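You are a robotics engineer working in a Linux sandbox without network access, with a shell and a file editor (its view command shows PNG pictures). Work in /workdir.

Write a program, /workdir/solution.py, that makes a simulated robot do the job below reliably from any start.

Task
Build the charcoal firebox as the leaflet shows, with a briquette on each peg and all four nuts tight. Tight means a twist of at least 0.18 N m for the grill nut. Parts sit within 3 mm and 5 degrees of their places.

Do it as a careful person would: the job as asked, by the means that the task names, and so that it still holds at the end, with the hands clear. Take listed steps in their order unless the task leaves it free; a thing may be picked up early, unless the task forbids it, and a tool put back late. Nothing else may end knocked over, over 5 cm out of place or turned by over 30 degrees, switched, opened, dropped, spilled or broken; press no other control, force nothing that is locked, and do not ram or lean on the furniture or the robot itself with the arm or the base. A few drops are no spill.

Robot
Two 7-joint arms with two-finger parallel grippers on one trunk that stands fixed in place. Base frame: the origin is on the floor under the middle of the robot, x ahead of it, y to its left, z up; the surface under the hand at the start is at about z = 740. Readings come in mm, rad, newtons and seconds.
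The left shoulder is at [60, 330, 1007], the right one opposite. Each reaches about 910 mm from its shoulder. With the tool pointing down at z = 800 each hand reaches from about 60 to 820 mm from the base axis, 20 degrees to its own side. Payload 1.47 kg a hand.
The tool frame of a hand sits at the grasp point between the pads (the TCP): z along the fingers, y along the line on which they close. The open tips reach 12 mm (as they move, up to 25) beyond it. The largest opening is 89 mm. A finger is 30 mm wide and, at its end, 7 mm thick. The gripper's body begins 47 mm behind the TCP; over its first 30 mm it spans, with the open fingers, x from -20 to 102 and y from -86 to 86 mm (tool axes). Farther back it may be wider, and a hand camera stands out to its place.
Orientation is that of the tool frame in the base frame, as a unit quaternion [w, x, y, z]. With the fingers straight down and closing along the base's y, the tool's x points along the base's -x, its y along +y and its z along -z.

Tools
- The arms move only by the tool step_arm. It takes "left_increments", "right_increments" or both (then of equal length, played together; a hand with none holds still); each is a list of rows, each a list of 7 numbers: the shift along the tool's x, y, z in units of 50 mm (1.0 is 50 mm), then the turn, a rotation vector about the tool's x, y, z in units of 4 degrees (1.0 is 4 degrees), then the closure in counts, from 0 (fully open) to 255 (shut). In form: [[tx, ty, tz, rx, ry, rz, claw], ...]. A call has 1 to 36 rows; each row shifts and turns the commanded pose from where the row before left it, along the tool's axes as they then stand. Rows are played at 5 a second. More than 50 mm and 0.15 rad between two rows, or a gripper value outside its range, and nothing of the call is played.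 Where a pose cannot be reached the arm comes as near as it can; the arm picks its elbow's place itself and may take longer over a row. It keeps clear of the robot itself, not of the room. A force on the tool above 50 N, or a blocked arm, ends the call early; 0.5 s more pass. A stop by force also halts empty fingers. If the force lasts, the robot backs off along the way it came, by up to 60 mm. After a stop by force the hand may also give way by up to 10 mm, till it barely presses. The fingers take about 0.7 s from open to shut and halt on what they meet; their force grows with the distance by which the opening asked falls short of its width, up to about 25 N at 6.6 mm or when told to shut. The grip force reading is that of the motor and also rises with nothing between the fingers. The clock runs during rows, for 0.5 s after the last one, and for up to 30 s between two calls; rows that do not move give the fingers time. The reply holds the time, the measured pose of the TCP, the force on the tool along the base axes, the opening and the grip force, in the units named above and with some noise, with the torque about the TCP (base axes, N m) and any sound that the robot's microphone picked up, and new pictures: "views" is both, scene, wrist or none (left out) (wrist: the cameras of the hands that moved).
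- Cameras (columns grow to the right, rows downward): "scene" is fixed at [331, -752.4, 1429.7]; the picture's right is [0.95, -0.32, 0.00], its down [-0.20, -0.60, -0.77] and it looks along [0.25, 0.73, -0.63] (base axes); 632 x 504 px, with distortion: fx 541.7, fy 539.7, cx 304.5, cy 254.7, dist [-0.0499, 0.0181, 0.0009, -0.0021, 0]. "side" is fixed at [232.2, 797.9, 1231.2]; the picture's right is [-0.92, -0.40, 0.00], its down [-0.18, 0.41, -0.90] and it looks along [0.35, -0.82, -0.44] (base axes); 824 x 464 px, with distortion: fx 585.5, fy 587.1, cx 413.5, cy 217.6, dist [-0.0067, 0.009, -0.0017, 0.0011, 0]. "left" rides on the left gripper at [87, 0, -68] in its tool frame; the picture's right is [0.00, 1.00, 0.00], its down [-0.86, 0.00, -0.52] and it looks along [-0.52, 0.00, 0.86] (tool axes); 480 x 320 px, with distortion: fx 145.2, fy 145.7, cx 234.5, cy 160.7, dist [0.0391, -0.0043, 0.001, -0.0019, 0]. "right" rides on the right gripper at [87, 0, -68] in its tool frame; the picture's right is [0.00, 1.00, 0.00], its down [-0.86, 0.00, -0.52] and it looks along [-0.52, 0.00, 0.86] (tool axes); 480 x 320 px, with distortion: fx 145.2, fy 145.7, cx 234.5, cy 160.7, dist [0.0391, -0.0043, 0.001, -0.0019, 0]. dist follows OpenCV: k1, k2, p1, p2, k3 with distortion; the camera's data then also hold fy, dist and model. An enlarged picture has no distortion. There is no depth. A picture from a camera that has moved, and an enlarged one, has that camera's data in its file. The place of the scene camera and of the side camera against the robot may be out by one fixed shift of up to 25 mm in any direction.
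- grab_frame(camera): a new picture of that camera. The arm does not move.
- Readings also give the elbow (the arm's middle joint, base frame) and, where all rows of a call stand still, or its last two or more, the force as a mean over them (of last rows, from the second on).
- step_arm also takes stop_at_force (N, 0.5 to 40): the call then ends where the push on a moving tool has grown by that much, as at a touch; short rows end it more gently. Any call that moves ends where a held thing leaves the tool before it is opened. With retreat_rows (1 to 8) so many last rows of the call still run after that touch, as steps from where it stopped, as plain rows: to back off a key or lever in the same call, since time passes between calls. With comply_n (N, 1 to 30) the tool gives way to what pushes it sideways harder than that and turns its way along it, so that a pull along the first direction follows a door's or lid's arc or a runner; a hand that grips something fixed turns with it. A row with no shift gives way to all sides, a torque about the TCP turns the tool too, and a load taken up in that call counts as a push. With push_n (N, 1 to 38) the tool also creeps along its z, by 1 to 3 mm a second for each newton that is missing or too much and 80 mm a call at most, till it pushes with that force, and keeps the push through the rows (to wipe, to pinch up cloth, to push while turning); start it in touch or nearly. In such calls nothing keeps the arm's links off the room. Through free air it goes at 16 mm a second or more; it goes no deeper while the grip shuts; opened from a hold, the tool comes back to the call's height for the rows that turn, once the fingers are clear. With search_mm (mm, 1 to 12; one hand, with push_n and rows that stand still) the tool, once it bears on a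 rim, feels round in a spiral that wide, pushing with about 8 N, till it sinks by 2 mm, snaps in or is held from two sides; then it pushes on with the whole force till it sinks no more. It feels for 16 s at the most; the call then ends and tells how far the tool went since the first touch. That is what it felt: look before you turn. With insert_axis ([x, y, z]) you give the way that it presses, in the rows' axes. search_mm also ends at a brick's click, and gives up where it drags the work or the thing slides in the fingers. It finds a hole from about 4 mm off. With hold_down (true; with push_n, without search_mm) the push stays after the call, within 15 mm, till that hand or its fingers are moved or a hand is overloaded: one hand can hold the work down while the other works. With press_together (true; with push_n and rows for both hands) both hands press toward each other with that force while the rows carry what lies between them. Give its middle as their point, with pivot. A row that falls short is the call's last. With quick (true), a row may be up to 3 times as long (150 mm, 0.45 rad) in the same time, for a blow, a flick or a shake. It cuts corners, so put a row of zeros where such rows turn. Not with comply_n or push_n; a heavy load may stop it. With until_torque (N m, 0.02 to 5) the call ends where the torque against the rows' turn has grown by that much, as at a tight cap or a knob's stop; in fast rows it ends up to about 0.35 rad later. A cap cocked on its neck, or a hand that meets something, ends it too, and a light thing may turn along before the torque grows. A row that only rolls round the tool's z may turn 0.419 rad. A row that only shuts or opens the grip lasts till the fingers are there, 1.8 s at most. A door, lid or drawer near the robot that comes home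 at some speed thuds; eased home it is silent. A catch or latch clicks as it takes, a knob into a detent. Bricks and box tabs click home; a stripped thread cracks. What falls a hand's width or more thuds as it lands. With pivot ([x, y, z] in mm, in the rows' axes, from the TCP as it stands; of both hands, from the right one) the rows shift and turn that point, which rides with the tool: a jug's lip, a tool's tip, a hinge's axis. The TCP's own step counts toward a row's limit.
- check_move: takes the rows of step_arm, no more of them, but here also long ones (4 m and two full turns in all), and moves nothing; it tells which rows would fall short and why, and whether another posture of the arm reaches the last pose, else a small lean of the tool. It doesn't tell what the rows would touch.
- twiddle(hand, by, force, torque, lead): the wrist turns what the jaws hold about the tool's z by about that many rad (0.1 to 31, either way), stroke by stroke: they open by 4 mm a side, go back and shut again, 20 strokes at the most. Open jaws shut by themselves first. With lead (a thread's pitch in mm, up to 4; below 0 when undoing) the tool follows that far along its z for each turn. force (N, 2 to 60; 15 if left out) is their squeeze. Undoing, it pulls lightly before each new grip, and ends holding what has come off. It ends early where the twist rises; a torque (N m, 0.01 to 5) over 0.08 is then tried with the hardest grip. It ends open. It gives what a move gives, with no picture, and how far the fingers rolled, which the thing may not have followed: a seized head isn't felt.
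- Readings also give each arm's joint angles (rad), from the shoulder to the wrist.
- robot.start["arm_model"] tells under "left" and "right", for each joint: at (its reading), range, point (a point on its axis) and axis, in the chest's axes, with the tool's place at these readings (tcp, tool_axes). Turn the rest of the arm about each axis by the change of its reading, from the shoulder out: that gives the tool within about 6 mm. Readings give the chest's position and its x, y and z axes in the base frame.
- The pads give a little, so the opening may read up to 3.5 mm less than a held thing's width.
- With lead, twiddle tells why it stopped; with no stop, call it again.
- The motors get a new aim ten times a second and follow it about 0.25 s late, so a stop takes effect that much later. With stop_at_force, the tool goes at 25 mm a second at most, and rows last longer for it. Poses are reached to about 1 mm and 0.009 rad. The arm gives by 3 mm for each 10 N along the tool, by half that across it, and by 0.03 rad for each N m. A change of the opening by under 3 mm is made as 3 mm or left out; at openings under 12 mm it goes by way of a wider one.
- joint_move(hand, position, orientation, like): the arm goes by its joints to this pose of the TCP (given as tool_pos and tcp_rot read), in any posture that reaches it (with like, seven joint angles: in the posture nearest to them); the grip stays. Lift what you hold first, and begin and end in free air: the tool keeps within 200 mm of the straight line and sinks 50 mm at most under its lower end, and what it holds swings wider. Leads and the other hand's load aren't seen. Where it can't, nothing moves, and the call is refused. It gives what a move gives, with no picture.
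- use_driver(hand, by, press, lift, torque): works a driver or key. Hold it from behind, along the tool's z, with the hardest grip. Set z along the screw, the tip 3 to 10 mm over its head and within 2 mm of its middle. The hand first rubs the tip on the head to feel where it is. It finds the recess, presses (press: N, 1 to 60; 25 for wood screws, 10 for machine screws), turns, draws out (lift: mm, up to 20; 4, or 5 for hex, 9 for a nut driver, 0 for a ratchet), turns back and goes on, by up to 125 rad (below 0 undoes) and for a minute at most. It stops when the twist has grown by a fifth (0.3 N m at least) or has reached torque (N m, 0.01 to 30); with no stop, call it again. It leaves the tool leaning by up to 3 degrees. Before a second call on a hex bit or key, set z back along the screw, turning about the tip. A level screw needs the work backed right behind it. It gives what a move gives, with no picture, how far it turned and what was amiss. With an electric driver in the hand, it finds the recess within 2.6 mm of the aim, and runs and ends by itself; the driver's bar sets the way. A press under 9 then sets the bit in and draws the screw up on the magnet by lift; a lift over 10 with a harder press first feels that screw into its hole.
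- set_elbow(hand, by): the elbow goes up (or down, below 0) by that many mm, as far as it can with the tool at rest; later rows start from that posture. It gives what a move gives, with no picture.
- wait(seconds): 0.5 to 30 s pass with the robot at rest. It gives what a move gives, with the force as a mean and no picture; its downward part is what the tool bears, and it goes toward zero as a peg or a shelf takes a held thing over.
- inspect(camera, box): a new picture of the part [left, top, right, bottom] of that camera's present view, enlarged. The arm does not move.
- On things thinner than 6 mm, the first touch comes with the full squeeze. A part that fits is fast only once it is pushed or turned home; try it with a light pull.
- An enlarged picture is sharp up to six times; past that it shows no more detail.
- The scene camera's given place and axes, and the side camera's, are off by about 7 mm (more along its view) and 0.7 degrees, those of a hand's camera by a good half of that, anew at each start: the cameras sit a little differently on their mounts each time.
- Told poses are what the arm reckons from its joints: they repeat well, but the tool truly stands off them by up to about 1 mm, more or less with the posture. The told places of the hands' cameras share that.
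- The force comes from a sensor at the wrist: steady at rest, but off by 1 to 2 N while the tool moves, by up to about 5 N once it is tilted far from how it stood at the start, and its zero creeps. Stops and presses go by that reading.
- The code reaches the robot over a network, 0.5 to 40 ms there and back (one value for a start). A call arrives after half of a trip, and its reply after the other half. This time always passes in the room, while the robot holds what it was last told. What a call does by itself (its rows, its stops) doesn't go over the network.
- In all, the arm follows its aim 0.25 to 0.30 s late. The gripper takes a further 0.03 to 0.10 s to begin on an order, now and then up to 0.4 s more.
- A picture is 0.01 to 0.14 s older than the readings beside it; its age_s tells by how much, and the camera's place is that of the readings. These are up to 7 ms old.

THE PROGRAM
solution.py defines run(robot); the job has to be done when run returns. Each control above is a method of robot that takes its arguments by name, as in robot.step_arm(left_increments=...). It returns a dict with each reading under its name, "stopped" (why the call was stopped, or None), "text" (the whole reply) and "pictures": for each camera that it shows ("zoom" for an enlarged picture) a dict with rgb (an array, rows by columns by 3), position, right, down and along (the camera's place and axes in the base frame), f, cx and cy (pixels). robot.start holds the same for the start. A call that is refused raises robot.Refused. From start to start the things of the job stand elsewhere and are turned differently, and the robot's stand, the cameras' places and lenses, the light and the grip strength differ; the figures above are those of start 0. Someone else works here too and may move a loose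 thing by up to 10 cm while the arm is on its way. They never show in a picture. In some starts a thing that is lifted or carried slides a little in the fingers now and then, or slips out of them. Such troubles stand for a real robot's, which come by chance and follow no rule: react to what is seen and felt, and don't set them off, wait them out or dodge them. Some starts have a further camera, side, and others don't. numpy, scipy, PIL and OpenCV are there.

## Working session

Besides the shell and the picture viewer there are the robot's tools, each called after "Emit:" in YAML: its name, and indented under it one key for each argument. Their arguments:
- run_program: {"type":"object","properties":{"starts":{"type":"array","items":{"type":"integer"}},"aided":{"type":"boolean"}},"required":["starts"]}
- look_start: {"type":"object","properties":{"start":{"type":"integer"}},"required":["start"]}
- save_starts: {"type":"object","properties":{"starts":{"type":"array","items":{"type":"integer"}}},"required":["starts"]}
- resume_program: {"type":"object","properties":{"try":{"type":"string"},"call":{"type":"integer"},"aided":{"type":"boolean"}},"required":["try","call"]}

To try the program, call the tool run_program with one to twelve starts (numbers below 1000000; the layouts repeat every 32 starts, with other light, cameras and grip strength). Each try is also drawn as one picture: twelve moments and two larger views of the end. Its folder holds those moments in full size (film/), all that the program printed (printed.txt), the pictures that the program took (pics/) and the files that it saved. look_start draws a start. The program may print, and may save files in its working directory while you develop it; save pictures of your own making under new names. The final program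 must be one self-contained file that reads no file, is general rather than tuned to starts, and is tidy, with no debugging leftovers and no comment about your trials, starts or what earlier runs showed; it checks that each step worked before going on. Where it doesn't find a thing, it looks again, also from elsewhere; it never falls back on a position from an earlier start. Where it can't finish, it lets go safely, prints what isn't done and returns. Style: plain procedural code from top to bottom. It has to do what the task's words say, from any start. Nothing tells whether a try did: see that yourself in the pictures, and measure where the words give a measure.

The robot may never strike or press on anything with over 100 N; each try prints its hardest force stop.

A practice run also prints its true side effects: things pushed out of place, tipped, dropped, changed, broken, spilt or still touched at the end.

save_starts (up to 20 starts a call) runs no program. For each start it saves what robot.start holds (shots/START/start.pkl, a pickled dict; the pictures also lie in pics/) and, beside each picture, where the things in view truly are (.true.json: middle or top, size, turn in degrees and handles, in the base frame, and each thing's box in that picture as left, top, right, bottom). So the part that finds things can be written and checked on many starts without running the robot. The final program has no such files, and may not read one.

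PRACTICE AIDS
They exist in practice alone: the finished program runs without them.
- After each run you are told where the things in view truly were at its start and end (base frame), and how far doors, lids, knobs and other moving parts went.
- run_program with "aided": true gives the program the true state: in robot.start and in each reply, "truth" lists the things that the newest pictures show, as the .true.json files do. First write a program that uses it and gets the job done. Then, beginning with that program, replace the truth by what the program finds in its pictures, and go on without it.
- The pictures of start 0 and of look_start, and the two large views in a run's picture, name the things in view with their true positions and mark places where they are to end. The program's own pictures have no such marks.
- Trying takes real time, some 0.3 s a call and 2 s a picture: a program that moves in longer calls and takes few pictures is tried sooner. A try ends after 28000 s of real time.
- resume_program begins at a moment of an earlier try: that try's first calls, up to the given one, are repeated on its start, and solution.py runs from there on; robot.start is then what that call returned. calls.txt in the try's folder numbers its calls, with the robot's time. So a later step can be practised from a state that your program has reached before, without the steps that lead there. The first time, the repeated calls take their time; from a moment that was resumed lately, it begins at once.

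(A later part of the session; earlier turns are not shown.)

```bash
cd /workdir && cat src/50_vision.py
```

```text
# ---------------------------------------------------------------- pictures

CAMERA = frame((87, 0, -68), np.array([[0, -0.8572, -0.515], [1, 0, 0], [0, -0.515, 0.8572]]))
MOUNT = {hand: frame() for hand in HANDS}   # how each camera truly sits, against its told place


def photo(hand, box):
    picture = dict(command("inspect", camera=hand, box=[int(round(b)) for b in box])["pictures"]["zoom"])
    axes = Rotation.from_matrix(np.c_[picture["right"], picture["down"], picture["along"]]).as_matrix()
    picture.update(hand=hand, told=frame(picture["position"], axes), shift=np.zeros(3),
                   hands=[s for h in HANDS for s in placed_solids(screen(opening(h)), tool(h))])
    return developed(picture)


def developed(picture):
    picture["soft"] = cv2.GaussianBlur(np.sqrt(picture["rgb"].astype(np.float32) / 255), (0, 0), 0.8)
    picture["maps"] = {}
    return picture


def photo_of(hand, points, margin=12.0):
    """An enlarged picture that just holds these points."""
    lens = LINK["lenses"][hand]
    seen = apply(inverse(tool(hand) @ CAMERA @ MOUNT[hand]), points)
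    depth = seen[:, 2:].clip(20)
    slopes, pad = seen[:, :2] / depth, margin / depth
    size = vec(480, 320)
    low = ((slopes - pad).min(0) * lens["f"] + (lens["cx"], lens["cy"])).clip(0, size)
    high = ((slopes + pad).max(0) * lens["f"] + (lens["cx"], lens["cy"])).clip(0, size)
    half = size / 2 * np.clip(((high - low) / size).max(), 1 / 6, 1)
    middle = ((low + high) / 2).clip(half, size - half)
    return photo(hand, [*(middle - half), *(middle + half)])


def camera(picture):
    return shifted(picture["told"] @ MOUNT[picture["hand"]], picture["shift"])


def pixels(picture, seen):
    """Where points, given in the camera's frame, show in the picture."""
    return seen[..., :2] / seen[..., 2:].clip(1) * picture["f"] + (picture["cx"], picture["cy"])


def project(picture, points):
    return pixels(picture, apply(inverse(camera(picture)), points))


def inside(picture, uv, border=3):
    height, width = picture["rgb"].shape[:2]
    return (uv[..., 0] > border) & (uv[..., 0] < width - 1 - border) & \
           (uv[..., 1] > border) & (uv[..., 1] < height - 1 - border)


def in_the_way(eye, part, others):
    """Those of the others that may hide some of the part."""
    ray = centre(part) - eye
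    near = []
    for other in others:
        share = np.clip((centre(other) - eye) @ ray / (ray @ ray), 0, 1)
        if np.linalg.norm(eye + share * ray - centre(other)) < other["radius"] + share * part["radius"]:
            near.append(other)
    return near


def visible_edges(part, picture, blockers, every=1):
    """The points of the part's edges that the picture shows, and the edges' directions there."""
    T, edges, eye = part["pose"], part["edges"], camera(picture)[:3, 3]
    own_eye = apply(inverse(T), eye)
    rays = unit(own_eye - edges[:, :3])
    facing = np.sum(edges[:, 6:9] * rays, 1) > 0, np.sum(edges[:, 9:12] * rays, 1) > 0
    shown = np.where(edges[:, 12] > 0, facing[0] ^ facing[1], facing[0] | facing[1])
    edges = edges[shown & (np.abs(np.sum(edges[:, 3:6] * rays, 1)) < 0.985)][::every]
    edges = edges[inside(picture, project(picture, apply(T, edges[:, :3])))]
    edges = edges[~hidden(edges[:, :3], own_eye, part["solids"])]
    points = apply(T, edges[:, :3])
    return edges[~hidden(points + 2.5 * unit(eye - points), eye, blockers)]


def blockers_of(part, picture, parts=()):
    others = without(THINGS, part, *parts, *part.get("members", ())) + without(parts, part)
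    return picture["hands"] + solids_of(in_the_way(camera(picture)[:3, 3], part, others))


def projected(part, picture, edges):
    """Edge points in the camera's frame, their pixels, and the pixel directions across the edges."""
    T = inverse(camera(picture)) @ part["pose"]
    seen = apply(T, edges[:, :3])
    uv = pixels(picture, seen)
    along = unit(pixels(picture, apply(T, edges[:, :3] + 0.1 * edges[:, 3:6])) - uv)
    return seen, uv, along[:, ::-1] * (-1, 1)


def grain(picture, seen):
    """By how much a close view widens the search for edges."""
    return max(1.0, picture["f"] / seen[:, 2].mean() / 2.5)


def nearest_edges(picture, uv, across, reach):
    """How far (pixels) the likeliest edge lies from each point, and how much it counts."""
    steps = np.linspace(-2.5 * reach, 2.5 * reach, max(15, int(5 * reach) | 1))
    contrast = 0
    for aside, sign in itertools.product((-2, 0, 2), (-1, 1)):
        at = (uv + aside * across[:, ::-1] * (1, -1))[:, None] + (steps[:, None] + 0.7 * sign) * across[:, None]
        contrast += sign / 3 * cv2.remap(picture["soft"], at.astype(np.float32), None, cv2.INTER_LINEAR,
                                         borderMode=cv2.BORDER_REPLICATE)
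    size = np.linalg.norm(contrast, axis=2)
    before, here, after = size[:, :-2], size[:, 1:-1], size[:, 2:]
    worth = (here >= before) * (here > after) * (here > 0.008) * here / (here + 0.03) \
        * np.exp(-0.5 * (steps[1:-1] / reach) ** 2)
    best = np.arange(len(uv)), worth.argmax(1)
    fine = 0.5 * (before - after)[best] / np.minimum((before - 2 * here + after)[best], -1e-9)
    return steps[1:-1][best[1]] + fine.clip(-1, 1) * (steps[1] - steps[0]), worth[best]


def doubt(shift, twist, axes=np.eye(3)):
    """The weight of a guessed pose that may be out by so many mm and degrees along these axes."""
    weight = np.zeros((6, 6))
    weight[:3, :3] = axes @ np.diag(np.broadcast_to(shift, 3) ** -2.0) @ axes.T
    weight[3:, 3:] = axes @ np.diag(np.radians(np.broadcast_to(twist, 3)) ** -2.0) @ axes.T
    return weight


def fit(parts, doubts, pictures, reaches=(4, 2.5, 1.5, 1, 1), astray=0.5, mounts=False):
    """Moves the parts till their edges lie on those in the pictures.

    Each camera may stand off its told place by about astray mm; with mounts, the way that the
    cameras sit on the hands is fitted too.
    """
    first_shift, first_mount = 6 * len(parts), 6 * len(parts) + 3 * len(pictures)
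    prior = block_diag(*doubts, *[np.eye(3) / s ** 2 for s in np.broadcast_to(astray, len(pictures))],
                       *[doubt(8, 0.8) if mounts else doubt(1e-4, 1e-4)] * 2)
    moved = np.zeros(len(prior))
    for picture in pictures:
        picture["shift"] = np.zeros(3)
    for reach in reaches:
        slopes, misses, worths = [np.zeros((0, len(prior)))], [np.zeros(0)], [np.zeros(0)]
        for (i, part), (k, picture) in itertools.product(enumerate(parts), enumerate(pictures)):
            edges = visible_edges(part, picture, blockers_of(part, picture, parts))
            if len(edges) < 6:
                continue
            seen, uv, across = projected(part, picture, edges)
            scale = grain(picture, seen)
            miss, worth = nearest_edges(picture, uv, across, reach * scale)
            pull = np.c_[across, -np.sum(across * seen[:, :2], 1) / seen[:, 2]] * picture["f"] / seen[:, 2:]
            push = pull @ camera(picture)[:3, :3].T
            mount = first_mount + 6 * HANDS.index(picture["hand"])
            slope = np.zeros((len(edges), len(prior)))
            slope[:, 6 * i:6 * i + 6] = np.c_[push, np.cross(apply(part["pose"], edges[:, :3]) - centre(part), push)]
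            slope[:, first_shift + 3 * k:first_shift + 3 * k + 3] = -push
            slope[:, mount:mount + 6] = -np.c_[pull, np.cross(seen, pull)]
            slopes.append(slope / scale)
            misses.append(miss / scale)
            worths.append(worth)
        slope, miss, worth = np.concatenate(slopes), np.concatenate(misses), np.concatenate(worths)
        step = np.zeros(len(prior))
        for _ in range(6):
            left = miss - slope @ step
            weight = worth / (1 + (2 * left / reach) ** 2) / reach
            step += np.linalg.solve(slope.T @ (slope * weight[:, None]) + prior,
                                    slope.T @ (weight * left) - prior @ (moved + step))
        moved += step
        for i, part in enumerate(parts):
            R, pivot = turn(step[6 * i + 3:6 * i + 6]), centre(part)
            part["pose"] = frame(pivot + step[6 * i:6 * i + 3] - R @ pivot, R) @ part["pose"]
        for k, picture in enumerate(pictures):
            picture["shift"] = moved[first_shift + 3 * k:first_shift + 3 * k + 3].copy()
        for hand, change in zip(HANDS, step[first_mount:].reshape(2, 6)):
            MOUNT[hand] = MOUNT[hand] @ frame(change[:3], turn(change[3:]))


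def edge_worths(part, picture, edges):
    """How clearly the picture shows an edge at each of these points of the part."""
    if not len(edges):
        return np.zeros(0)
    seen, uv, across = projected(part, picture, edges)
    return nearest_edges(picture, uv, across, grain(picture, seen))[1]


def all_worths(part, pictures):
    worths = [edge_worths(part, p, visible_edges(part, p, blockers_of(part, p))) for p in pictures]
    return np.concatenate([np.zeros(10)] + worths)


def support(part, pictures):
    """How well the pictures bear out the part's pose, from 0 to 1."""
    return all_worths(part, pictures).mean()


def is_there(part, pictures, least=0.42):
    """Whether the part's edges show, and better than those of the firebox that it would hide."""
    worths = [np.full(10, least)]
    for whole, picture in itertools.product([firebox([part]) for _ in named("hearth")], pictures):
        edges = visible_edges(whole, picture, blockers_of(dict(whole, members=whole["members"] + [part]), picture))
        covered = hidden(apply(whole["pose"], edges[:, :3]), camera(picture)[:3, 3], solids_of([part]))
        worths.append(edge_worths(whole, picture, edges[covered]))
    say("there", part["name"], round(support(part, pictures), 2), round(np.concatenate(worths).mean(), 2))
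    return support(part, pictures) > max(0.27, np.concatenate(worths).mean())


def edge_map(picture, slack):
    """For eight directions, how strong an edge runs within slack pixels of each pixel."""
    if slack not in picture["maps"]:
        du, dv = (cv2.Sobel(picture["soft"], -1, *order, scale=0.18) for order in ((1, 0), (0, 1)))
        whole = np.sum(du * du + dv * dv, 2) + 1e-9
        layers = []
        for a in np.arange(8) * np.pi / 8:
            share = np.sum((du * math.cos(a) + dv * math.sin(a)) ** 2, 2) / whole
            layer = (np.sqrt(whole) / (np.sqrt(whole) + 0.04) * share ** 4).astype(np.float32)
            layer = cv2.dilate(layer, cv2.getStructuringElement(cv2.MORPH_ELLIPSE, (2 * slack + 1,) * 2))
            layers.append(cv2.GaussianBlur(layer, (0, 0), 0.5 * slack + 0.3))
        picture["maps"][slack] = np.array(layers)
    return picture["maps"][slack]


def cells(points):
    return np.round((points[..., :2] + (0, 800)) / 2).astype(np.int32).clip(0, 799)


def relief(level):
    """The height of what is known to stand at each spot, in cells of 2 mm."""
    heights = np.full((800, 800), level, np.float32)
    solids = solids_of([part for part in THINGS if part["name"] in KINDS])
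    for _, points in sorted(solids, key=lambda solid: solid[1][:, 2].max()):
        cv2.fillConvexPoly(heights, cv2.convexHull(cells(points)[:, ::-1].copy()), max(level, points[:, 2].max()))
    return heights


def landing(part, shifts, heights):
    """These level shifts of the part, each with the rise or fall that sets it down on the relief."""
    points = apply(part["pose"], part["cloud"][::1 + len(part["cloud"]) // 200])
    points = np.r_[points, (points[::2] + centre(part)) / 2, [min(corners(part), key=lambda corner: corner[2])]]
    inward = (centre(part) - points) * (1, 1, 0)
    at = cells(points + 4 * inward / np.linalg.norm(inward, axis=1, keepdims=True).clip(4) + shifts[:, None])
    return np.c_[shifts[:, :2], (heights[at[..., 0], at[..., 1]] - points[:, 2]).max(1)]


def best_poses(part, poses, shifts, pictures, step, keep=3, most=90, heights=None):
    """Tries each pose with each shift against the pictures' edges; returns the best ones."""
    blockers = [blockers_of(dict(part, pose=poses[0]), picture) for picture in pictures]
    found = []
    for pose in poses:
        trial = dict(part, pose=pose)
        moves = shifts if heights is None else landing(trial, shifts, heights)
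        total, count = np.zeros(len(moves)), np.full(len(moves), 15.0)
        for picture, in_front in zip(pictures, blockers):
            edges = visible_edges(trial, picture, in_front, 1 + len(part["edges"]) // (2 * most))
            if len(edges) < 4:
                continue
            seen, _, across = projected(trial, picture, edges)
            layer = np.round(np.arctan2(across[:, 1], across[:, 0]) * 8 / np.pi).astype(int) % 8
            maps = edge_map(picture, int(np.clip(round(0.5 * step * picture["f"] / seen[:, 2].mean()), 1, 8)))
            uv = pixels(picture, seen + (moves @ camera(picture)[:3, :3])[:, None])
            shown = inside(picture, uv)
            at = np.round(uv * shown[..., None]).astype(int)
            total += np.sum(maps[layer, at[..., 1], at[..., 0]] * shown, 1)
            count += shown.sum(1)
        best = np.argmax(total / count)
        found.append((total[best] / count[best], shifted(pose, moves[best])))
    return [pose for _, pose in sorted(found, key=lambda pair: -pair[0])[:keep]]


def grid(step, *halves):
    """Shifts on a grid that reaches so far to either side along each axis."""
    ranges = [np.arange(-(half // step), half // step + 1) * step for half in halves]
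    return np.stack(np.meshgrid(*ranges), -1).reshape(-1, 3)


def fitted(part, pose, weight, pictures, reaches, astray=0.5):
    """A trial fit of the part from this pose, with how well the pictures bear it out."""
    kept, part["pose"] = part["pose"], pose
    fit([part], [weight], pictures, reaches, astray)
    worths = all_worths(part, pictures)
    trial = dict(part, support=worths.mean(), evidence=np.sum(worths - 0.3), shifts=[p["shift"] for p in pictures])
    part["pose"] = kept
    return trial


def best_of(trials, pictures, bonus=lambda trial: 0.0):
    """The best of the trial fits; the pictures' cameras are put where that fit has them."""
    best = max(trials, key=lambda trial: trial["support"] + bonus(trial))
    for picture, shift in zip(pictures, best["shifts"]):
        picture["shift"] = shift
    return best


def refine(part, weight, poses, pictures, astray=0.5, reaches=(2.5, 1.5, 1, 1)):
    """Fits the part from its pose and from these others, and keeps the fit that is borne out best."""
    trials = [fitted(part, pose, weight, pictures, reaches, astray) for pose in [part["pose"]] + poses]
    best = best_of(trials, pictures, lambda trial: 0.04 * (trial is trials[0]))
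    say("refine", part["name"], [(round(float(t["support"]), 2), round(float(gap(t["pose"], trials[0]["pose"])[0]), 1)) for t in trials])
    part.update(pose=best["pose"], support=best["support"])
    return part["support"]


def right_way_up(part, pictures, astray=0.5):
    """Only its collar tells which way up a nut is: turns its pose over if the pictures then show more of its edges."""
    if part["name"] == "nut":
        kept, over = [fitted(part, pose, doubt(2, 3), pictures, (2.5, 1.5, 1, 1), astray)
                      for pose in (part["pose"], part["pose"] @ NUT_OVER)]
        say("way up", round(angle_between(part["pose"][:3, 2], UP)), *[round(t[k], 2) for k in ("evidence", "support") for t in (kept, over)])
        if best_of([kept, over], pictures, lambda trial: trial["evidence"]) is over:
            part["pose"] = over["pose"]
```

```bash
cd /workdir && cat src/55_finding.py
```

```text
# ---------------------------------------------------------------- finding things

FIELD = np.stack(np.meshgrid(np.arange(200.0, 1000, 4), np.arange(-640.0, 780, 4), indexing="ij"), -1)
ON_TABLE = np.ones(FIELD.shape[:2], bool)
ON_LEVEL = doubt((20, 20, 0.2), (0.05, 0.05, 5))
WOOD = {}      # the table's tints, as each hand's camera sees them


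def tints(picture):
    """For each pixel: red against blue, red against green, and brightness, as logarithms."""
    red, green, blue = np.moveaxis(np.log(cv2.GaussianBlur(picture["rgb"].astype(np.float32), (0, 0), 1.0) + 4), 2, 0)
    return np.stack([red - blue, red - green, (red + green + blue) / 3], -1)


def colours(picture):
    """Which pixels have each of the parts' colours."""
    if "colours" not in picture:
        warm, red, bright = np.moveaxis(tints(picture) - WOOD[picture["hand"]], 2, 0)
        wooden = (np.abs(warm) < 0.15) & (np.abs(red) < 0.1)
        bright = bright - np.median(bright[wooden] if wooden.any() else bright)
        grey = (warm < -0.26) & (red > -0.45)
        picture["colours"] = {"dark": grey & (bright < -0.25), "light": grey & (bright > -0.4), "wood": wooden,
                              "steel": (warm < -0.17) & (red > -0.45) & (bright > -0.6),
                              "red": (red > 0.17) & (red > 0.55 * warm), "teal": red < -0.5,
                              "yellow": (warm > 0.35) & (red < 0.35 * warm)}
    return picture["colours"]


def silhouette(picture, solids):
    mask = np.zeros(picture["rgb"].shape[:2], np.uint8)
    for solid in placed_solids(solids, inverse(camera(picture))):
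        seen = solid[1] if solid[1][:, 2].min() > 10 else cloud_of([solid], 10.0)
        seen = seen[seen[:, 2] > 10]
        if len(seen):
            cv2.fillConvexPoly(mask, cv2.convexHull(np.round(pixels(picture, seen)).astype(np.int32)), 1)
    return mask


def votes(colour, height, pictures, sought=()):
    """For each spot of the field, how many of the pictures show an unknown thing of this colour there."""
    points = np.concatenate([FIELD, np.full(FIELD.shape[:2] + (1,), height)], 2)
    shown, coloured = np.zeros(FIELD.shape[:2]), np.zeros(FIELD.shape[:2])
    for picture in pictures:
        solids = picture["hands"] + solids_of([part for part in without(THINGS, *sought) if part["colour"]])
        known = cv2.dilate(silhouette(picture, solids), np.ones((5, 5)))
        uv = project(picture, points).astype(np.float32)
        weight = inside(picture, uv) * unit(camera(picture)[:3, 3] - points)[..., 2].clip(0) ** 6
        coloured += weight * cv2.remap((colours(picture)[colour] & (known == 0)).astype(np.float32), uv, None,
                                       cv2.INTER_LINEAR)
        shown += weight
    return coloured / (shown + 0.02) * ON_TABLE


def peaks(name, pictures, sought=()):
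    """Spots where the pictures show an unknown thing of this kind's colour and size, the likeliest first."""
    _, width, height = LYING[name]
    tried, count = np.zeros(FIELD.shape[:2], bool), None
    while True:
        if count != len(THINGS):
            count, vote = len(THINGS), votes(KINDS[name]["colour"], TABLE + height, pictures, sought)
            vote = cv2.GaussianBlur(vote, (0, 0), width / 14) - 0.8 * cv2.GaussianBlur(vote, (0, 0), width / 6)
        if (vote * ~tried).max() < 0.06:
            return
        spot = FIELD[np.unravel_index((vote * ~tried).argmax(), vote.shape)]
        tried |= np.linalg.norm(FIELD - spot, axis=2) < 0.6 * width
        yield spot


def colour_share(part, pictures):
    """How much of the part has its colour in the pictures."""
    points = np.concatenate([size * ends + (1 - size) * ends.mean(0)
                             for _, ends in solids_of([part])[:5] for size in (0.25, 0.5, 0.75)])
    hits = [False]
    for picture in pictures:
        uv = project(picture, points)
        shown = inside(picture, uv) & ~hidden(points, camera(picture)[:3, 3], blockers_of(part, picture))
        hits += list(colours(picture)[part["colour"]][tuple(np.round(uv[shown, ::-1]).astype(int).T)])
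    return np.mean(hits)


def resting(name, R, spot, level):
    """The pose in which the part, turned by R, stands on this level with its middle over the spot."""
    model = KINDS[name]
    return frame((*(spot[:2] - (R @ model["middle"])[:2]), level - (model["corners"] @ R[2]).min()), R)


def spun(tilts, period, step):
    return [rot_z(a) @ R for R in tilts for a in np.arange(0, period, step)]


def leaning(turns, angle):
    return [L @ R for L in (rot_x(angle), rot_x(-angle), rot_y(angle), rot_y(-angle)) for R in turns]


def tipped(*angles, step=6):
    """One set of turns for each of these angles by which a part may be tipped onto its face."""
    return [spun([rot_x(a)], 360, step) for a in angles]


# The sets of turns in which each part may lie, how wide it shows from above, and how high its colour lies.
LEVEL = [np.eye(3)]
EVERY_TILT = [rot_z(a) @ rot_x(tilt) for tilt in range(0, 181, 12)
              for a in np.linspace(0, 360, 1 + round(29 * math.sin(math.radians(tilt))), endpoint=False)]
TOPPLED = tipped(*range(0, 91, 10)) + [spun([rot_y(a) @ rot_x(90)], 360, 6) for a in range(10, 91, 10)]
LYING = {
    "hearth": ([spun(LEVEL, 90, 3)], 150, 26),
    "grate": ([spun(LEVEL, 90, 5), leaning(spun(LEVEL, 90, 9), 12)], 90, 18),
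    "ash pan": ([spun(LEVEL, 90, 5), leaning(spun(LEVEL, 90, 9), 12)], 90, 14),
    "grill": ([spun(LEVEL, 180, 3), leaning(spun(LEVEL, 180, 6), 7)], 130, 22),
    "briquette": ([spun(LEVEL, 60, 10), leaning(spun(LEVEL, 60, 15), 17), spun([rot_y(90)], 180, 10)], 34, 30),
    "nut": ([LEVEL, leaning(LEVEL, 22), *tipped(48, 90, 120, step=20), [rot_x(180)]], 22, 15),
    "slide": (tipped(65, 80, 93, -90, -115, 0, 180, step=8), 45, 16),
    "front panel": (TOPPLED, 70, 25),
    "side panel": (TOPPLED, 70, 25),
    "post": (tipped(90, 78, 66, 54, 42, 30), 24, 14),
}


def best_pictures(point, pictures, count=3):
    showing = [p for p in pictures if inside(p, project(p, point), 8)]
    return sorted(showing, key=lambda p: -unit(camera(p)[:3, 3] - point)[2])[:count]


def settle(name, poses, pictures):
    """Trial fits of such a part from each of these poses, both free to tilt and not, and end over end."""
    weights = doubt((8, 8, 3), 10), doubt((8, 8, 0.3), (0.1, 0.1, 10))
    trials = [fitted(thing(name, pose), pose, weight, pictures, (4, 3, 2, 1.5, 1, 1))
              for pose in poses for weight in weights]
    best = max(trials, key=lambda trial: trial["support"])
    upended = [best["pose"] @ S for S in REVERSALS.get(name, []) if best["pose"][2, 2] < 0.99]
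    return trials + [fitted(thing(name, pose), pose, weights[0], pictures, (3, 2, 1.5, 1, 1)) for pose in upended]


def find_at(name, spot, pictures, span):
    """The best fit of such a part within span of the spot, however it lies and on whatever."""
    heights, best = relief(TABLE + 19 if name == "grill" and not named("board") else TABLE), []
    for turns in LYING[name][0]:
        poses = [resting(name, R, spot, heights[tuple(cells(spot))]) for R in turns]
        best += best_poses(thing(name, poses[0]), poses, grid(3.0, span, span, 0), pictures[:2], 3.0,
                           keep=2, heights=heights)
    return best_of(settle(name, best, pictures), pictures,
                   lambda part: 0.03 * (abs(part["pose"][2, 2] - best[0][2, 2]) < 0.001)
                   - 0.012 * min(12.0, abs(landing(part, np.zeros((1, 3)), heights)[0, 2])))


def find(name, pictures, count=1, at_once=3, last_seen=()):
    """Looks for so many more parts of this kind in the pictures; adds them to THINGS and returns them."""
    _, width, height = LYING[name]
    searches = ((spot, 9 + 0.15 * width) for spot in itertools.islice(peaks(name, pictures), count + 4))
    found, doubtful = [], []

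    def accept(part):
        if len(found) < count and centre(part)[0] > FIELD[ON_TABLE][:, 0].min() + 40 \
                and all(np.linalg.norm(centre(part) - centre(p)) > 0.3 * width for p in named(name)):
            found.append(part)
            THINGS.append(part)

    for spot, span in itertools.chain(searches, [(spot[:2], 48.0) for spot in last_seen]):
        views = best_pictures(vec(*spot, TABLE + height), pictures, at_once)
        if views:
            part = find_at(name, spot, views, span)
            in_shade = name == "side panel" and part["pose"][2, 2] > 0.85
            share = max(colour_share(part, views), 0.4 * in_shade)
            say("find", name, round(part["support"], 2), round(share, 2), fmt(part["pose"]))
            if part["support"] > 0.52 and share > 0.5:
                accept(part)
            elif share > 0.35 and is_there(part, views, 0.47 - 0.12 * share):
                doubtful.append(part)
        if len(found) == count:
            break
    for part in sorted(doubtful, key=lambda part: -part["support"]):
        accept(part)
    return found


def patch(vote, size):
    """The spots of the field in those patches of the vote that have room for this size (mm by mm)."""
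    labels = cv2.connectedComponents((vote > 0.5).astype(np.uint8))[1]
    cores = cv2.erode((labels > 0).astype(np.uint8), np.ones((size[0] // 4, size[1] // 4)), borderValue=0)
    return FIELD[np.isin(labels, labels[cores > 0])]


def find_table(pictures):
    for hand in HANDS:
        WOOD[hand] = np.median([np.median(tints(p), (0, 1)) for p in pictures if p["hand"] == hand], 0)
    wood = FIELD[cv2.medianBlur((votes("wood", TABLE, pictures) > 0.5).astype(np.uint8), 11) > 0]
    ON_TABLE[:] = ((FIELD > wood.min(0) + (-40, 8)) & (FIELD < wood.max(0) - (0, 8))).all(2)


def find_clutter(pictures):
    """Adds the leaflet and the cloth to THINGS, as things to keep clear of."""
    paper = patch(cv2.blur(votes("light", TABLE, pictures), (15, 1)) * (FIELD[..., 0] > 500), (12, 200))
    if len(paper):
        near = paper[:, 0].min()
        foot = paper[paper[:, 0] < near + 40, 1]
        wedge = plate(vec([near - 6, 0], [near + 250, 0], [near + 250, 260], [near + 200, 260]),
                      foot.min() - 10, foot.max() + 10, "")
        THINGS.append({"name": "leaflet", "pose": frame(TABLE * UP), **kind(wedge, colour="light", spacing=8.0)})
    cloth = patch(votes("teal", TABLE + 25, pictures), (24, 24))
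    if len(cloth):
        rim = cv2.approxPolyDP(cv2.convexHull(cloth.astype(np.float32)), 4, True)[:, 0]
        heap = [prism(rim.mean(0) + (rim - rim.mean(0)) * size, 0, top, "") for size, top in ((0.9, 25), (0.7, 75))]
        THINGS.append({"name": "cloth", "pose": frame(TABLE * UP), **kind(*heap, spacing=4.0)})


def find_near(name, poses, pictures, span, weight, least):
    """Fits a thing that has to stand near one of these poses; adds it to THINGS if it is there."""
    part = thing(name, poses[0])
    views = best_pictures(centre(part), pictures, 4)
    step = max(2.0, span / 14)
    part["pose"] = best_poses(part, poses, grid(step, span, span, 0), views, step, keep=1)[0]
    fit([part], [weight], views, (3, 2, 1.5, 1, 1) if span else (1.5, 1))
    part["support"] = support(part, views)
    say("near", name, round(part["support"], 2), fmt(part["pose"]))
    found = [part] if part["support"] > least else []
    THINGS.extend(found)
    return found


def facing_robot(part):
    """The part's pose set level on the table, with its front to the robot."""
    yaw = wrap(heading(part["pose"][:, 0]) + 90, 90 if part["name"] == "hearth" else 180) - 90
    return frame((*part["pose"][:2, 3], TABLE), rot_z(yaw))


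def find_rack(pictures):
    """The rack, known by the red panel in it."""
    red = cv2.GaussianBlur(votes("red", TABLE + 45, pictures), (0, 0), 6)
    guess = frame((*FIELD[np.unravel_index(red.argmax(), red.shape)], TABLE), rot_z(-90)) @ frame((45, 10, 0))
    guesses = [guess @ frame(R=rot_z(a)) for a in np.arange(-6, 6.1, 1.5)]
    for rack in find_near("rack", guesses, pictures, 56.0, ON_LEVEL, 0.25):
        THINGS.append(thing("slide's stand", rack["pose"] @ frame((-45, -58, 8))))


def find_board(pictures):
    """The grill and the board that it lies on."""
    for grill in find("grill", pictures):
        guesses = [facing_robot(grill) @ frame((55, -60, 0), rot_z(a)) for a in range(-7, 8)]
        find_near("board", guesses, pictures, 20.0, ON_LEVEL, 0.25)


def find_again_with_load(board, pictures):
    """Fits the rack or the board afresh; what stands on it goes along with it."""
    before, views = board["pose"], best_pictures(centre(board), pictures)
    load = [part for part in without(THINGS, hearth(), *built(), *HELD.values())
            if part["name"] in KINDS and (np.abs(apply(inverse(before), centre(part))[:2]) < (135, 150)).all()]
    turned, whole = [before @ frame(R=rot_z(a)) for a in range(-8, 9, 2)], dict(board, members=load)
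    poses = best_poses(whole, turned, grid(3.0, 45, 45, 0), views, 3.0, most=150)
    if views and refine(whole, ON_LEVEL, poses, views) > 0.48:
        say("board", board["name"], round(whole["support"], 2), np.round(gap(before, whole["pose"]), 1))
        for part in load:
            part["pose"] = whole["pose"] @ inverse(before) @ part["pose"]


def free_slots(name, part=None):
    """The slots for parts of this kind in which no other is known to stand, each with the thing that it is in."""
    holder, slots = SLOTS.get(name, (None, []))
    return [(base, slot) for base in named(holder) for slot in slots
            if all(gap(base["pose"] @ slot, other["pose"])[0] > 20 for other in without(loose(name), part))]


def leans_in_slot(name, upright):
    return [upright @ frame(R=rot_x(share * SLOT_PLAY[name])) for share in (0, -0.6, 0.6, -1, 1)]


def find_in_slots(name, pictures, least):
    """Looks for parts of this kind in their free slots; adds them to THINGS and returns them."""
    found = []
    for base, slot in free_slots(name):
        found += find_near(name, leans_in_slot(name, base["pose"] @ slot), pictures, 0, doubt(0.5, 0.5), least)
    while missing(name) < 0:
        forget(found.pop(np.argmin([part["support"] for part in found])))
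    return found


def find_in_place(name, pictures):
    """Looks whether such a part has come to lie in the place that is to be filled next."""
    for step, place in STEPS[len(built()):][:1]:
        part = thing(step, hearth()["pose"] @ place)
        views = best_pictures(centre(part), pictures)
        if step == name and views and all(misfit(other, part["pose"])[0] > 15 for other in loose(name)):
            refine(part, doubt(2, 2), best_poses(part, [part["pose"]], grid(1.0, 4, 4, 0), views, 1.0), views)
            if colour_share(part, views) > 0.35 and is_there(part, views):
                THINGS.append(part)
                return [part]
    return []


def missing(name):
    return sum(step == name for step, _ in STEPS) - len(named(name))


def find_parts(name, pictures, last_seen=()):
    """Looks for the parts of this kind that are missing; returns those that it finds."""
    found = find_in_slots(name, pictures, 0.44)
    if missing(name) > 0:
        found += find_in_place(name, pictures)
    if missing(name) > 0:
        found += find(name, pictures, missing(name), last_seen=last_seen)
    if missing(name) > 0 and name not in MOVABLE:
        found += find_in_slots(name, pictures, 0.3)
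    return found


def find_firebox(pictures):
    """Looks for the hearth with what is built on it, wherever it now stands; returns whether it is found."""
    whole, poses = firebox(), []
    for spot in [centre(whole)[:2], *itertools.islice(peaks("hearth", pictures, whole["members"]), 3)]:
        turned = [frame((*spot, TABLE), whole["pose"][:3, :3] @ rot_z(a)) for a in range(-44, 45, 2)]
        views = best_pictures(vec(*spot, TABLE), pictures, 2)
        poses += best_poses(whole, turned, grid(3.0, 39, 39, 0), views, 3.0, keep=2, most=150)
    if refine(whole, ON_LEVEL, poses, pictures, reaches=(4, 2.5, 1.5, 1, 1)) < 0.35:
        return False
    say("firebox", round(whole["support"], 2), fmt(whole["pose"]), np.round(gap(whole["pose"], hearth()["pose"]), 1))
    show("firebox", pictures[:3], [whole])
    hearth()["pose"] = whole["pose"] if built() else facing_robot(dict(hearth(), pose=whole["pose"]))
    follow_hearth()
    return True
```

```bash
cd /workdir && cat src/60_grips.py
```

```text
# ---------------------------------------------------------------- choosing grips and moves

ACROSS, ALONG = vec(1, 0, 0), vec(0, 1, 0)
HOVER, APPROACH, MOST_LEAN = 45.0, 22.0, 57.0
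TABLE_TOP = {"name": "table", "pose": frame()}
AIR = {"name": "air"}
MEETING = vec(400, 0, 980)
SETBACKS = []  # the hands and grips with which the present step has gone wrong


def grips(width, axis, point, leans, depths, toward=-UP, margin=7.0, cost=0.0):
    """Ways to hold a part: closing along axis, the fingertips so deep beyond the point, at each lean."""
    ways = []
    for lean, side, (rank, depth) in itertools.product(leans, (1, -1), enumerate(depths)):
        y, z = side * axis, turn(math.radians(lean) * axis) @ toward
        pose = frame(vec(*point) + z * (depth - tip_reach(width)), np.c_[np.cross(y, z), y, z])
        ways.append({"holding": pose, "taking": pose, "width": width, "slack": 2.5, "margin": margin,
                     "cost": cost + 3 * rank + 0.1 * abs(lean)})
    return ways


def both_ways(*leans):
    return sorted({sign * lean for lean in leans for sign in (1, -1)}, key=abs)


def panel_grips():
    """A far panel is pinched with the tool askew, and swings into line as it leaves its slot."""
    hinge = frame((0, 0, 80))
    return grips(2, ALONG, (0, 0, 76), both_ways(0, 8, 16, 24), (22, 12), margin=8) + [
        dict(way, taking=hinge @ frame(R=rot_x(skew)) @ inverse(hinge) @ way["holding"], slack=9.0,
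             cost=way["cost"] + 10 + abs(skew) / 2)
        for way in grips(2, ALONG, (0, 0, 80), both_ways(0, 12), (8,), margin=9) for skew in both_ways(7, 13, 19)]


def rim_grips(outwards, skews):
    """Ways to pinch a panel by its faces at these edges, with the tool askew by each of these angles."""
    ways = []
    for out, share, lean, skew in itertools.product(outwards, (0, 1, -1), both_ways(0, 25, 50), skews):
        along, half = np.cross(out, ALONG), vec(55.5, 0, 44)
        point = vec(0, 0, 44) + out * half + share * along * (half - 25)
        deepest = 10 * math.cos(math.radians(lean)) + 16 * abs(math.sin(math.radians(lean)))
        hinge, spread = frame(point - out * deepest / 2), deepest * abs(math.sin(math.radians(skew)))
        swung = hinge @ frame(R=turn(math.radians(skew) * along)) @ inverse(hinge)
        ways += [dict(way, taking=swung @ way["holding"], slack=2.5 + spread, lengthwise=True) for way in
                 grips(2, ALONG, point, (lean,), (10,), -out, 5 + spread / 2, 2 * abs(share) + abs(skew) / 2)]
    return ways


def span_grips():
    """Ways to pinch a panel that lies level but raised, between its top and bottom edges."""
    return [dict(way, lengthwise=True) for face, x in itertools.product((1, -1), (0, 10, -10, 20, -20)) for way in
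            grips(88, UP, (x, face, 44), both_ways(0, 8, 16), (5.5,), -face * ALONG, 0.4, 30 + abs(abs(x) - 10) / 4)]


def corner_grips(width, corners_at, depths, margin, cost=0.0):
    """Ways to hold a part with one corner of each pad, given as: lean, which corner, and its y and z."""
    return [way for lean, side, y, z in corners_at for way in
            grips(width, ACROSS, vec(0, y, z) - rot_x(lean) @ (16 * side * ALONG), (lean,), depths, -UP, margin, cost)]


def knob_grips():
    """The slide by its knob, with the fingers just clear of its face."""
    from_above = [(lean, 1, -3, 40) for lean in (15, 30, 5, 45, 60)]
    from_the_front = [(75, 1, -3, 46), (90, 1, -3, 50), (105, -1, -3, 35), (120, -1, -3, 38), (140, -1, -3, 44)]
    return corner_grips(14, from_above, (0, -3), 5) + corner_grips(14, from_the_front, (0, -3), 5, 15)


GRIPS = {
    "ash pan": grips(2, ALONG, (0, -44, 12), both_ways(0, 8), (6, 4)),
    "grate": grips(78.8, unit(vec(1, 1, 0)), (0, 0, 26), both_ways(0, 10, 20), (10, 6), margin=5),
    "briquette": grips(33, ACROSS, (0, 0, 30), both_ways(0, 10, 20, 30, 40), (9, 4, -1))
    + grips(38, ALONG, (0, 0, 22), both_ways(30, 45, 60, 90), (10, 5), cost=15),
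    "post": grips(18, ACROSS, (0, 0, 88), both_ways(0, 8, 16, 24, 32), (22, 14))
    + grips(18, ACROSS, (0, 0, 70), both_ways(45, 55, 90), (4, 1, -2), cost=20),
    "side panel": panel_grips(),
    "front panel": panel_grips(),
    "slide": knob_grips()
    + grips(64, ACROSS, (0, 0, 38), both_ways(0, 25, 45, 55, 65), (8, 5.5, 3), toward=-ALONG, cost=10),
    "grill": grips(43.2, ALONG, (0, 0, 2.5), both_ways(0, 6, 12), (5,), margin=3.2)
    + grips(43.2, ALONG, (0, 19, 2.5), both_ways(0, 6, 12), (5,), margin=3.2, cost=8),
    "nut": grips(25.5, ACROSS, (0, 0, 9), (0, 20, 40, 50, 65, 90, 135, 180), (5, 2), margin=6)
    + corner_grips(25.5, [(145, 1, -3, 13.3), (135, 1, -3, 13.3)], (0,), 6, 15),
}

# How a panel can be lifted once it has fallen, and how the other hand can then take it over.
SKEWS = both_ways(0, 15, 30, 45)
RESCUES = {"side panel": rim_grips((UP, ACROSS, -ACROSS, -UP), SKEWS) + span_grips(),
           "front panel": rim_grips((UP, ACROSS, -ACROSS), SKEWS) + span_grips()
           + grips(72, ACROSS, (0, -3, 30), both_ways(0, 8, 16), (1,), ALONG, 6, 15)}
TAKEOVERS = rim_grips((UP, ACROSS, -ACROSS), (0,))

# How each part can be set down on the table, to be taken afresh, and what that costs.
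SET_DOWN = {
    "ash pan": [(0, spun(LEVEL, 90, 45))],
    "grate": [(0, spun(LEVEL, 90, 45))],
    "grill": [(0, spun(LEVEL, 180, 45))],
    "briquette": [(0, LEVEL), (20, spun([rot_y(90)], 180, 45))],
    "post": [(0, spun([rot_x(90)], 360, 45))],
    "slide": [(10, spun([rot_x(65)], 360, 45)), (25, spun([rot_x(-90)], 360, 45))],
    "nut": [(0, LEVEL), (40, spun([rot_x(90)], 360, 90))],
}


def strain(hand, T, rise, most_lean=MOST_LEAN):
    """A cost for working at this pose and so far above it; infinite where the arm cannot."""
    lean = math.degrees(math.atan2(math.hypot(T[0, 2], T[1, 2]), -T[2, 2]))
    if lean > most_lean:
        return math.inf
    spare = min(spare_reach(hand, T), spare_reach(hand, shifted(T, rise * UP)))
    twist = abs(lean_and_roll(hand, T)[1] - 180)
    if spare < 6 or twist > 150 or np.hypot(*wrist(hand, T)[:2]) < 190:
        return math.inf
    return 0.2 * lean + 0.03 * twist + 0.2 * max(0.0, twist - 115) + 0.6 * max(0.0, 25 - spare)


def options_at(part, base, place, rise, cost=0.0):
    """The part at this place on the base, in each of the turns in which it looks the same."""
    return [{"base": base, "place": place @ S, "pose": base["pose"] @ place @ S, "rise": rise, "cost": cost}
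            for S in part["alike"]]


def ranked(hand, grip, options):
    costs = [(o["cost"] + strain(hand, o["pose"] @ grip, o["rise"]), o) for o in options]
    return sorted([pair for pair in costs if pair[0] < math.inf], key=lambda pair: pair[0])


def roomiest(choices, grip, width, margins, around):
    """Of the ranked options, the best that leaves the fingers room: (cost, option, opening)."""
    best = (math.inf, None, None)
    for (cost, option), (rank, margin) in itertools.product(choices, enumerate(margins)):
        if cost + 3 * rank < best[0]:
            T, wide = option["pose"] @ grip, min(max(width + 2 * margin, 13), FULL_OPENING)
            room = min(clearance(T, gripper(wide), around), clearance(T, gripper(width), around),
                       clearance(shifted(T, 15 * UP), gripper(wide), around))
            total = cost + 3 * rank + 5 * max(0.0, 3.5 - room)
            if room > 0.8 and total < best[0]:
                best = (total, option, wide)
    return best


def setback(hand, way):
    return sum((4 + 8 * (way is failed)) * (hand == by) for by, failed in SETBACKS)


def plan_move(part, goals, hands=HANDS):
    """The best hand and grip to take the part from where it is to one of the goals, or None."""
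    around = surroundings(without(THINGS, part.get("stands for", part)))
    starts = options_at(part, TABLE_TOP, part["pose"], HOVER)
    plan = {"cost": math.inf}
    for way, hand in itertools.product(sorted(GRIPS[part["name"]], key=lambda way: way["cost"]), hands):
        cost = way["cost"] + setback(hand, way)
        ends = ranked(hand, way["holding"], goals) if cost < plan["cost"] else []
        begins = ranked(hand, way["taking"], starts) if ends else []
        if not begins or cost + begins[0][0] + ends[0][0] >= plan["cost"]:
            continue
        taking, start, width = roomiest(begins, way["taking"], way["width"],
                                        sorted({way["margin"], min(way["margin"], 4.0)}, reverse=True), around)
        if cost + taking + ends[0][0] < plan["cost"]:
            leaving, goal, _ = roomiest(ends, way["holding"], way["width"], [3.0], around)
            if cost + taking + leaving < plan["cost"]:
                plan = {"cost": cost + taking + leaving, "hand": hand, "way": way, "start": start["pose"],
                        "goal": goal, "opening": width}
    return plan if plan["cost"] < math.inf else None


def free_spot(part, keep_off=(), near=(400, 0)):
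    """A bare spot of the table, by default handy for both arms, with room for the part and a hand around it."""
    spots = np.array([(x, y, TABLE + 4) for x in range(330, 561, 15) for y in range(-330, 421, 15)], float)
    spots = spots[spots[:, 0] > FIELD[ON_TABLE][:, 0].min() + 80 + part["radius"]]
    others = solids_of(without(THINGS, part) + list(keep_off))
    room = np.min([distances(spots + height * UP, others) for height in (0, 20)], 0) - part["radius"]
    return spots[np.argmax(np.minimum(room, 70) - 0.1 * np.linalg.norm(spots[:, :2] - near, axis=1))]


def on_table(part, pose, cost):
    """How the part may be let go to rest at this pose; a nut may fall a little, to leave the fingers room."""
    return [option for drop in ((0, 5, 8, 12) if part["name"] == "nut" else (0,))
            for option in options_at(part, TABLE_TOP, shifted(pose, drop * UP), 30, cost + drop)]


def stopovers(part, keep_off=()):
    """Where the part can be set down between two grips: how it then rests, and how it may be let go."""
    name, spot, stops = part["name"], free_spot(part, keep_off), []
    for cost, turns in SET_DOWN.get(name, []):
        stops += [(pose, on_table(part, pose, cost)) for pose in [resting(name, R, spot, TABLE) for R in turns]]
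    for base, slot in free_slots(name, part):
        stops.append((base["pose"] @ slot, options_at(part, base, slot, 16 + APPROACH)))
    return stops


def ways_back(part):
    return [option for _, options in stopovers(part) for option in options]


def drawn_back(T, distance):
    return T @ frame((0, 0, -distance))


def plan_rescue(part, hands):
    """The best hand and grip to lift a fallen panel, or None."""
    around, slots, choices = surroundings(without(THINGS, part)), ways_back(part), []
    for way, hand in itertools.product(RESCUES[part["name"]], hands):
        T = part["pose"] @ way["taking"]
        cost = way["cost"] + setback(hand, way) + max(strain(hand, T, HOVER), strain(hand, drawn_back(T, HOVER), 20))
        if cost < math.inf:
            choices.append((cost + 20 * (not ranked(hand, way["holding"], slots)), hand, way, T))
    plan = {"cost": math.inf}
    for cost, hand, way, T in sorted(choices, key=lambda choice: choice[0]):
        wide = min(max(way["width"] + 2 * way["margin"], 13), FULL_OPENING)
        if cost < plan["cost"] and clearance(T, gripper(wide), around) > -2:
            room = min(clearance(drawn_back(T, back), gripper(wide), around) for back in (0, 15, 30, HOVER))
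            total = cost + 5 * max(0.0, 3.5 - room)
            if room > -2 and total < plan["cost"]:
                plan = {"cost": total, "hand": hand, "way": way, "start": part["pose"], "goal": {"base": AIR},
                        "opening": wide}
    return plan if plan["cost"] < math.inf else None


def plan_meeting(giver, goals):
    """Where the giver's panel can pass to the other hand, so that this can bring it to one of the goals.

    Returns the giver's pose, the other hand's grip and its goal.
    """
    part, taker, choices = HELD[giver], OTHER[giver], []
    given, around = inverse(part["grip"]), surroundings(without(THINGS, part))
    for way in TAKEOVERS:
        ends = ranked(taker, way["holding"], goals)
        axes = [given[:3, 2], way["holding"][:3, 2]][::1 if giver == "left" else -1]
        if not ends or not 50 < angle_between(*axes) < 160:
            continue
        for pitch, yaw in itertools.product((0, -25, 25), (0, -30, 30)):
            inward = [rot_z(yaw) @ rot_y(pitch) @ vec(0, side, -1) for side in (-1, 1)]
            R = Rotation.align_vectors(inward, axes)[0].as_matrix()
            pose = frame(MEETING - R @ part["middle"], R)
            cost = way["cost"] + ends[0][0] + abs(pitch) / 5 + abs(yaw) / 5 \
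                + strain(giver, pose @ given, 0, 80) + strain(taker, pose @ way["holding"], 0, 80)
            choices.append((cost, pose, way, ends))
    for cost, pose, way, ends in sorted(choices, key=lambda choice: choice[0]):
        giving = surroundings([hand_as_thing(pose @ given, min(part["width"] + 12, FULL_OPENING))])
        if cost < math.inf and all(clearance(drawn_back(pose @ way["holding"], back), gripper(20), giving) > 6
                                   for back in (0, 25, 50)):
            goal = roomiest(ends, way["holding"], way["width"], [3.0], around)[1]
            if goal:
                return pose @ given, way["holding"], goal
    raise Trouble(f"the {part['name']} cannot pass from hand to hand")


def next_move(part, goals, hands=HANDS):
    """The first of up to three moves that bring the part to one of the goals, or None."""
    if part["name"] in RESCUES and part["pose"][2, 2] < 0.99:
        return plan_rescue(part, hands) or plan_rescue(part, HANDS)
    for moves in (1, 2, 3):
        plan = plan_move(part, goals, hands) or plan_move(part, goals)
        if plan or moves == 3:
            return plan
        onward = [(plan_move({**part, "pose": pose, "stands for": part}, goals), options)
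                  for pose, options in stopovers(part)]
        goals = [dict(o, cost=o["cost"] + then["cost"]) for then, options in onward if then for o in options]


def any_move(part):
    """A move that takes the part, however it lies, to a bare spot where it can settle afresh; or None."""
    spot = free_spot(part, [part])
    poses = [resting(part["name"], rot_z(a) @ part["pose"][:3, :3], spot, TABLE) for a in range(45, 360, 45)]
    return plan_move(part, [o for pose in poses for o in on_table(part, pose, 0)]) if part["name"] in SET_DOWN else None
```

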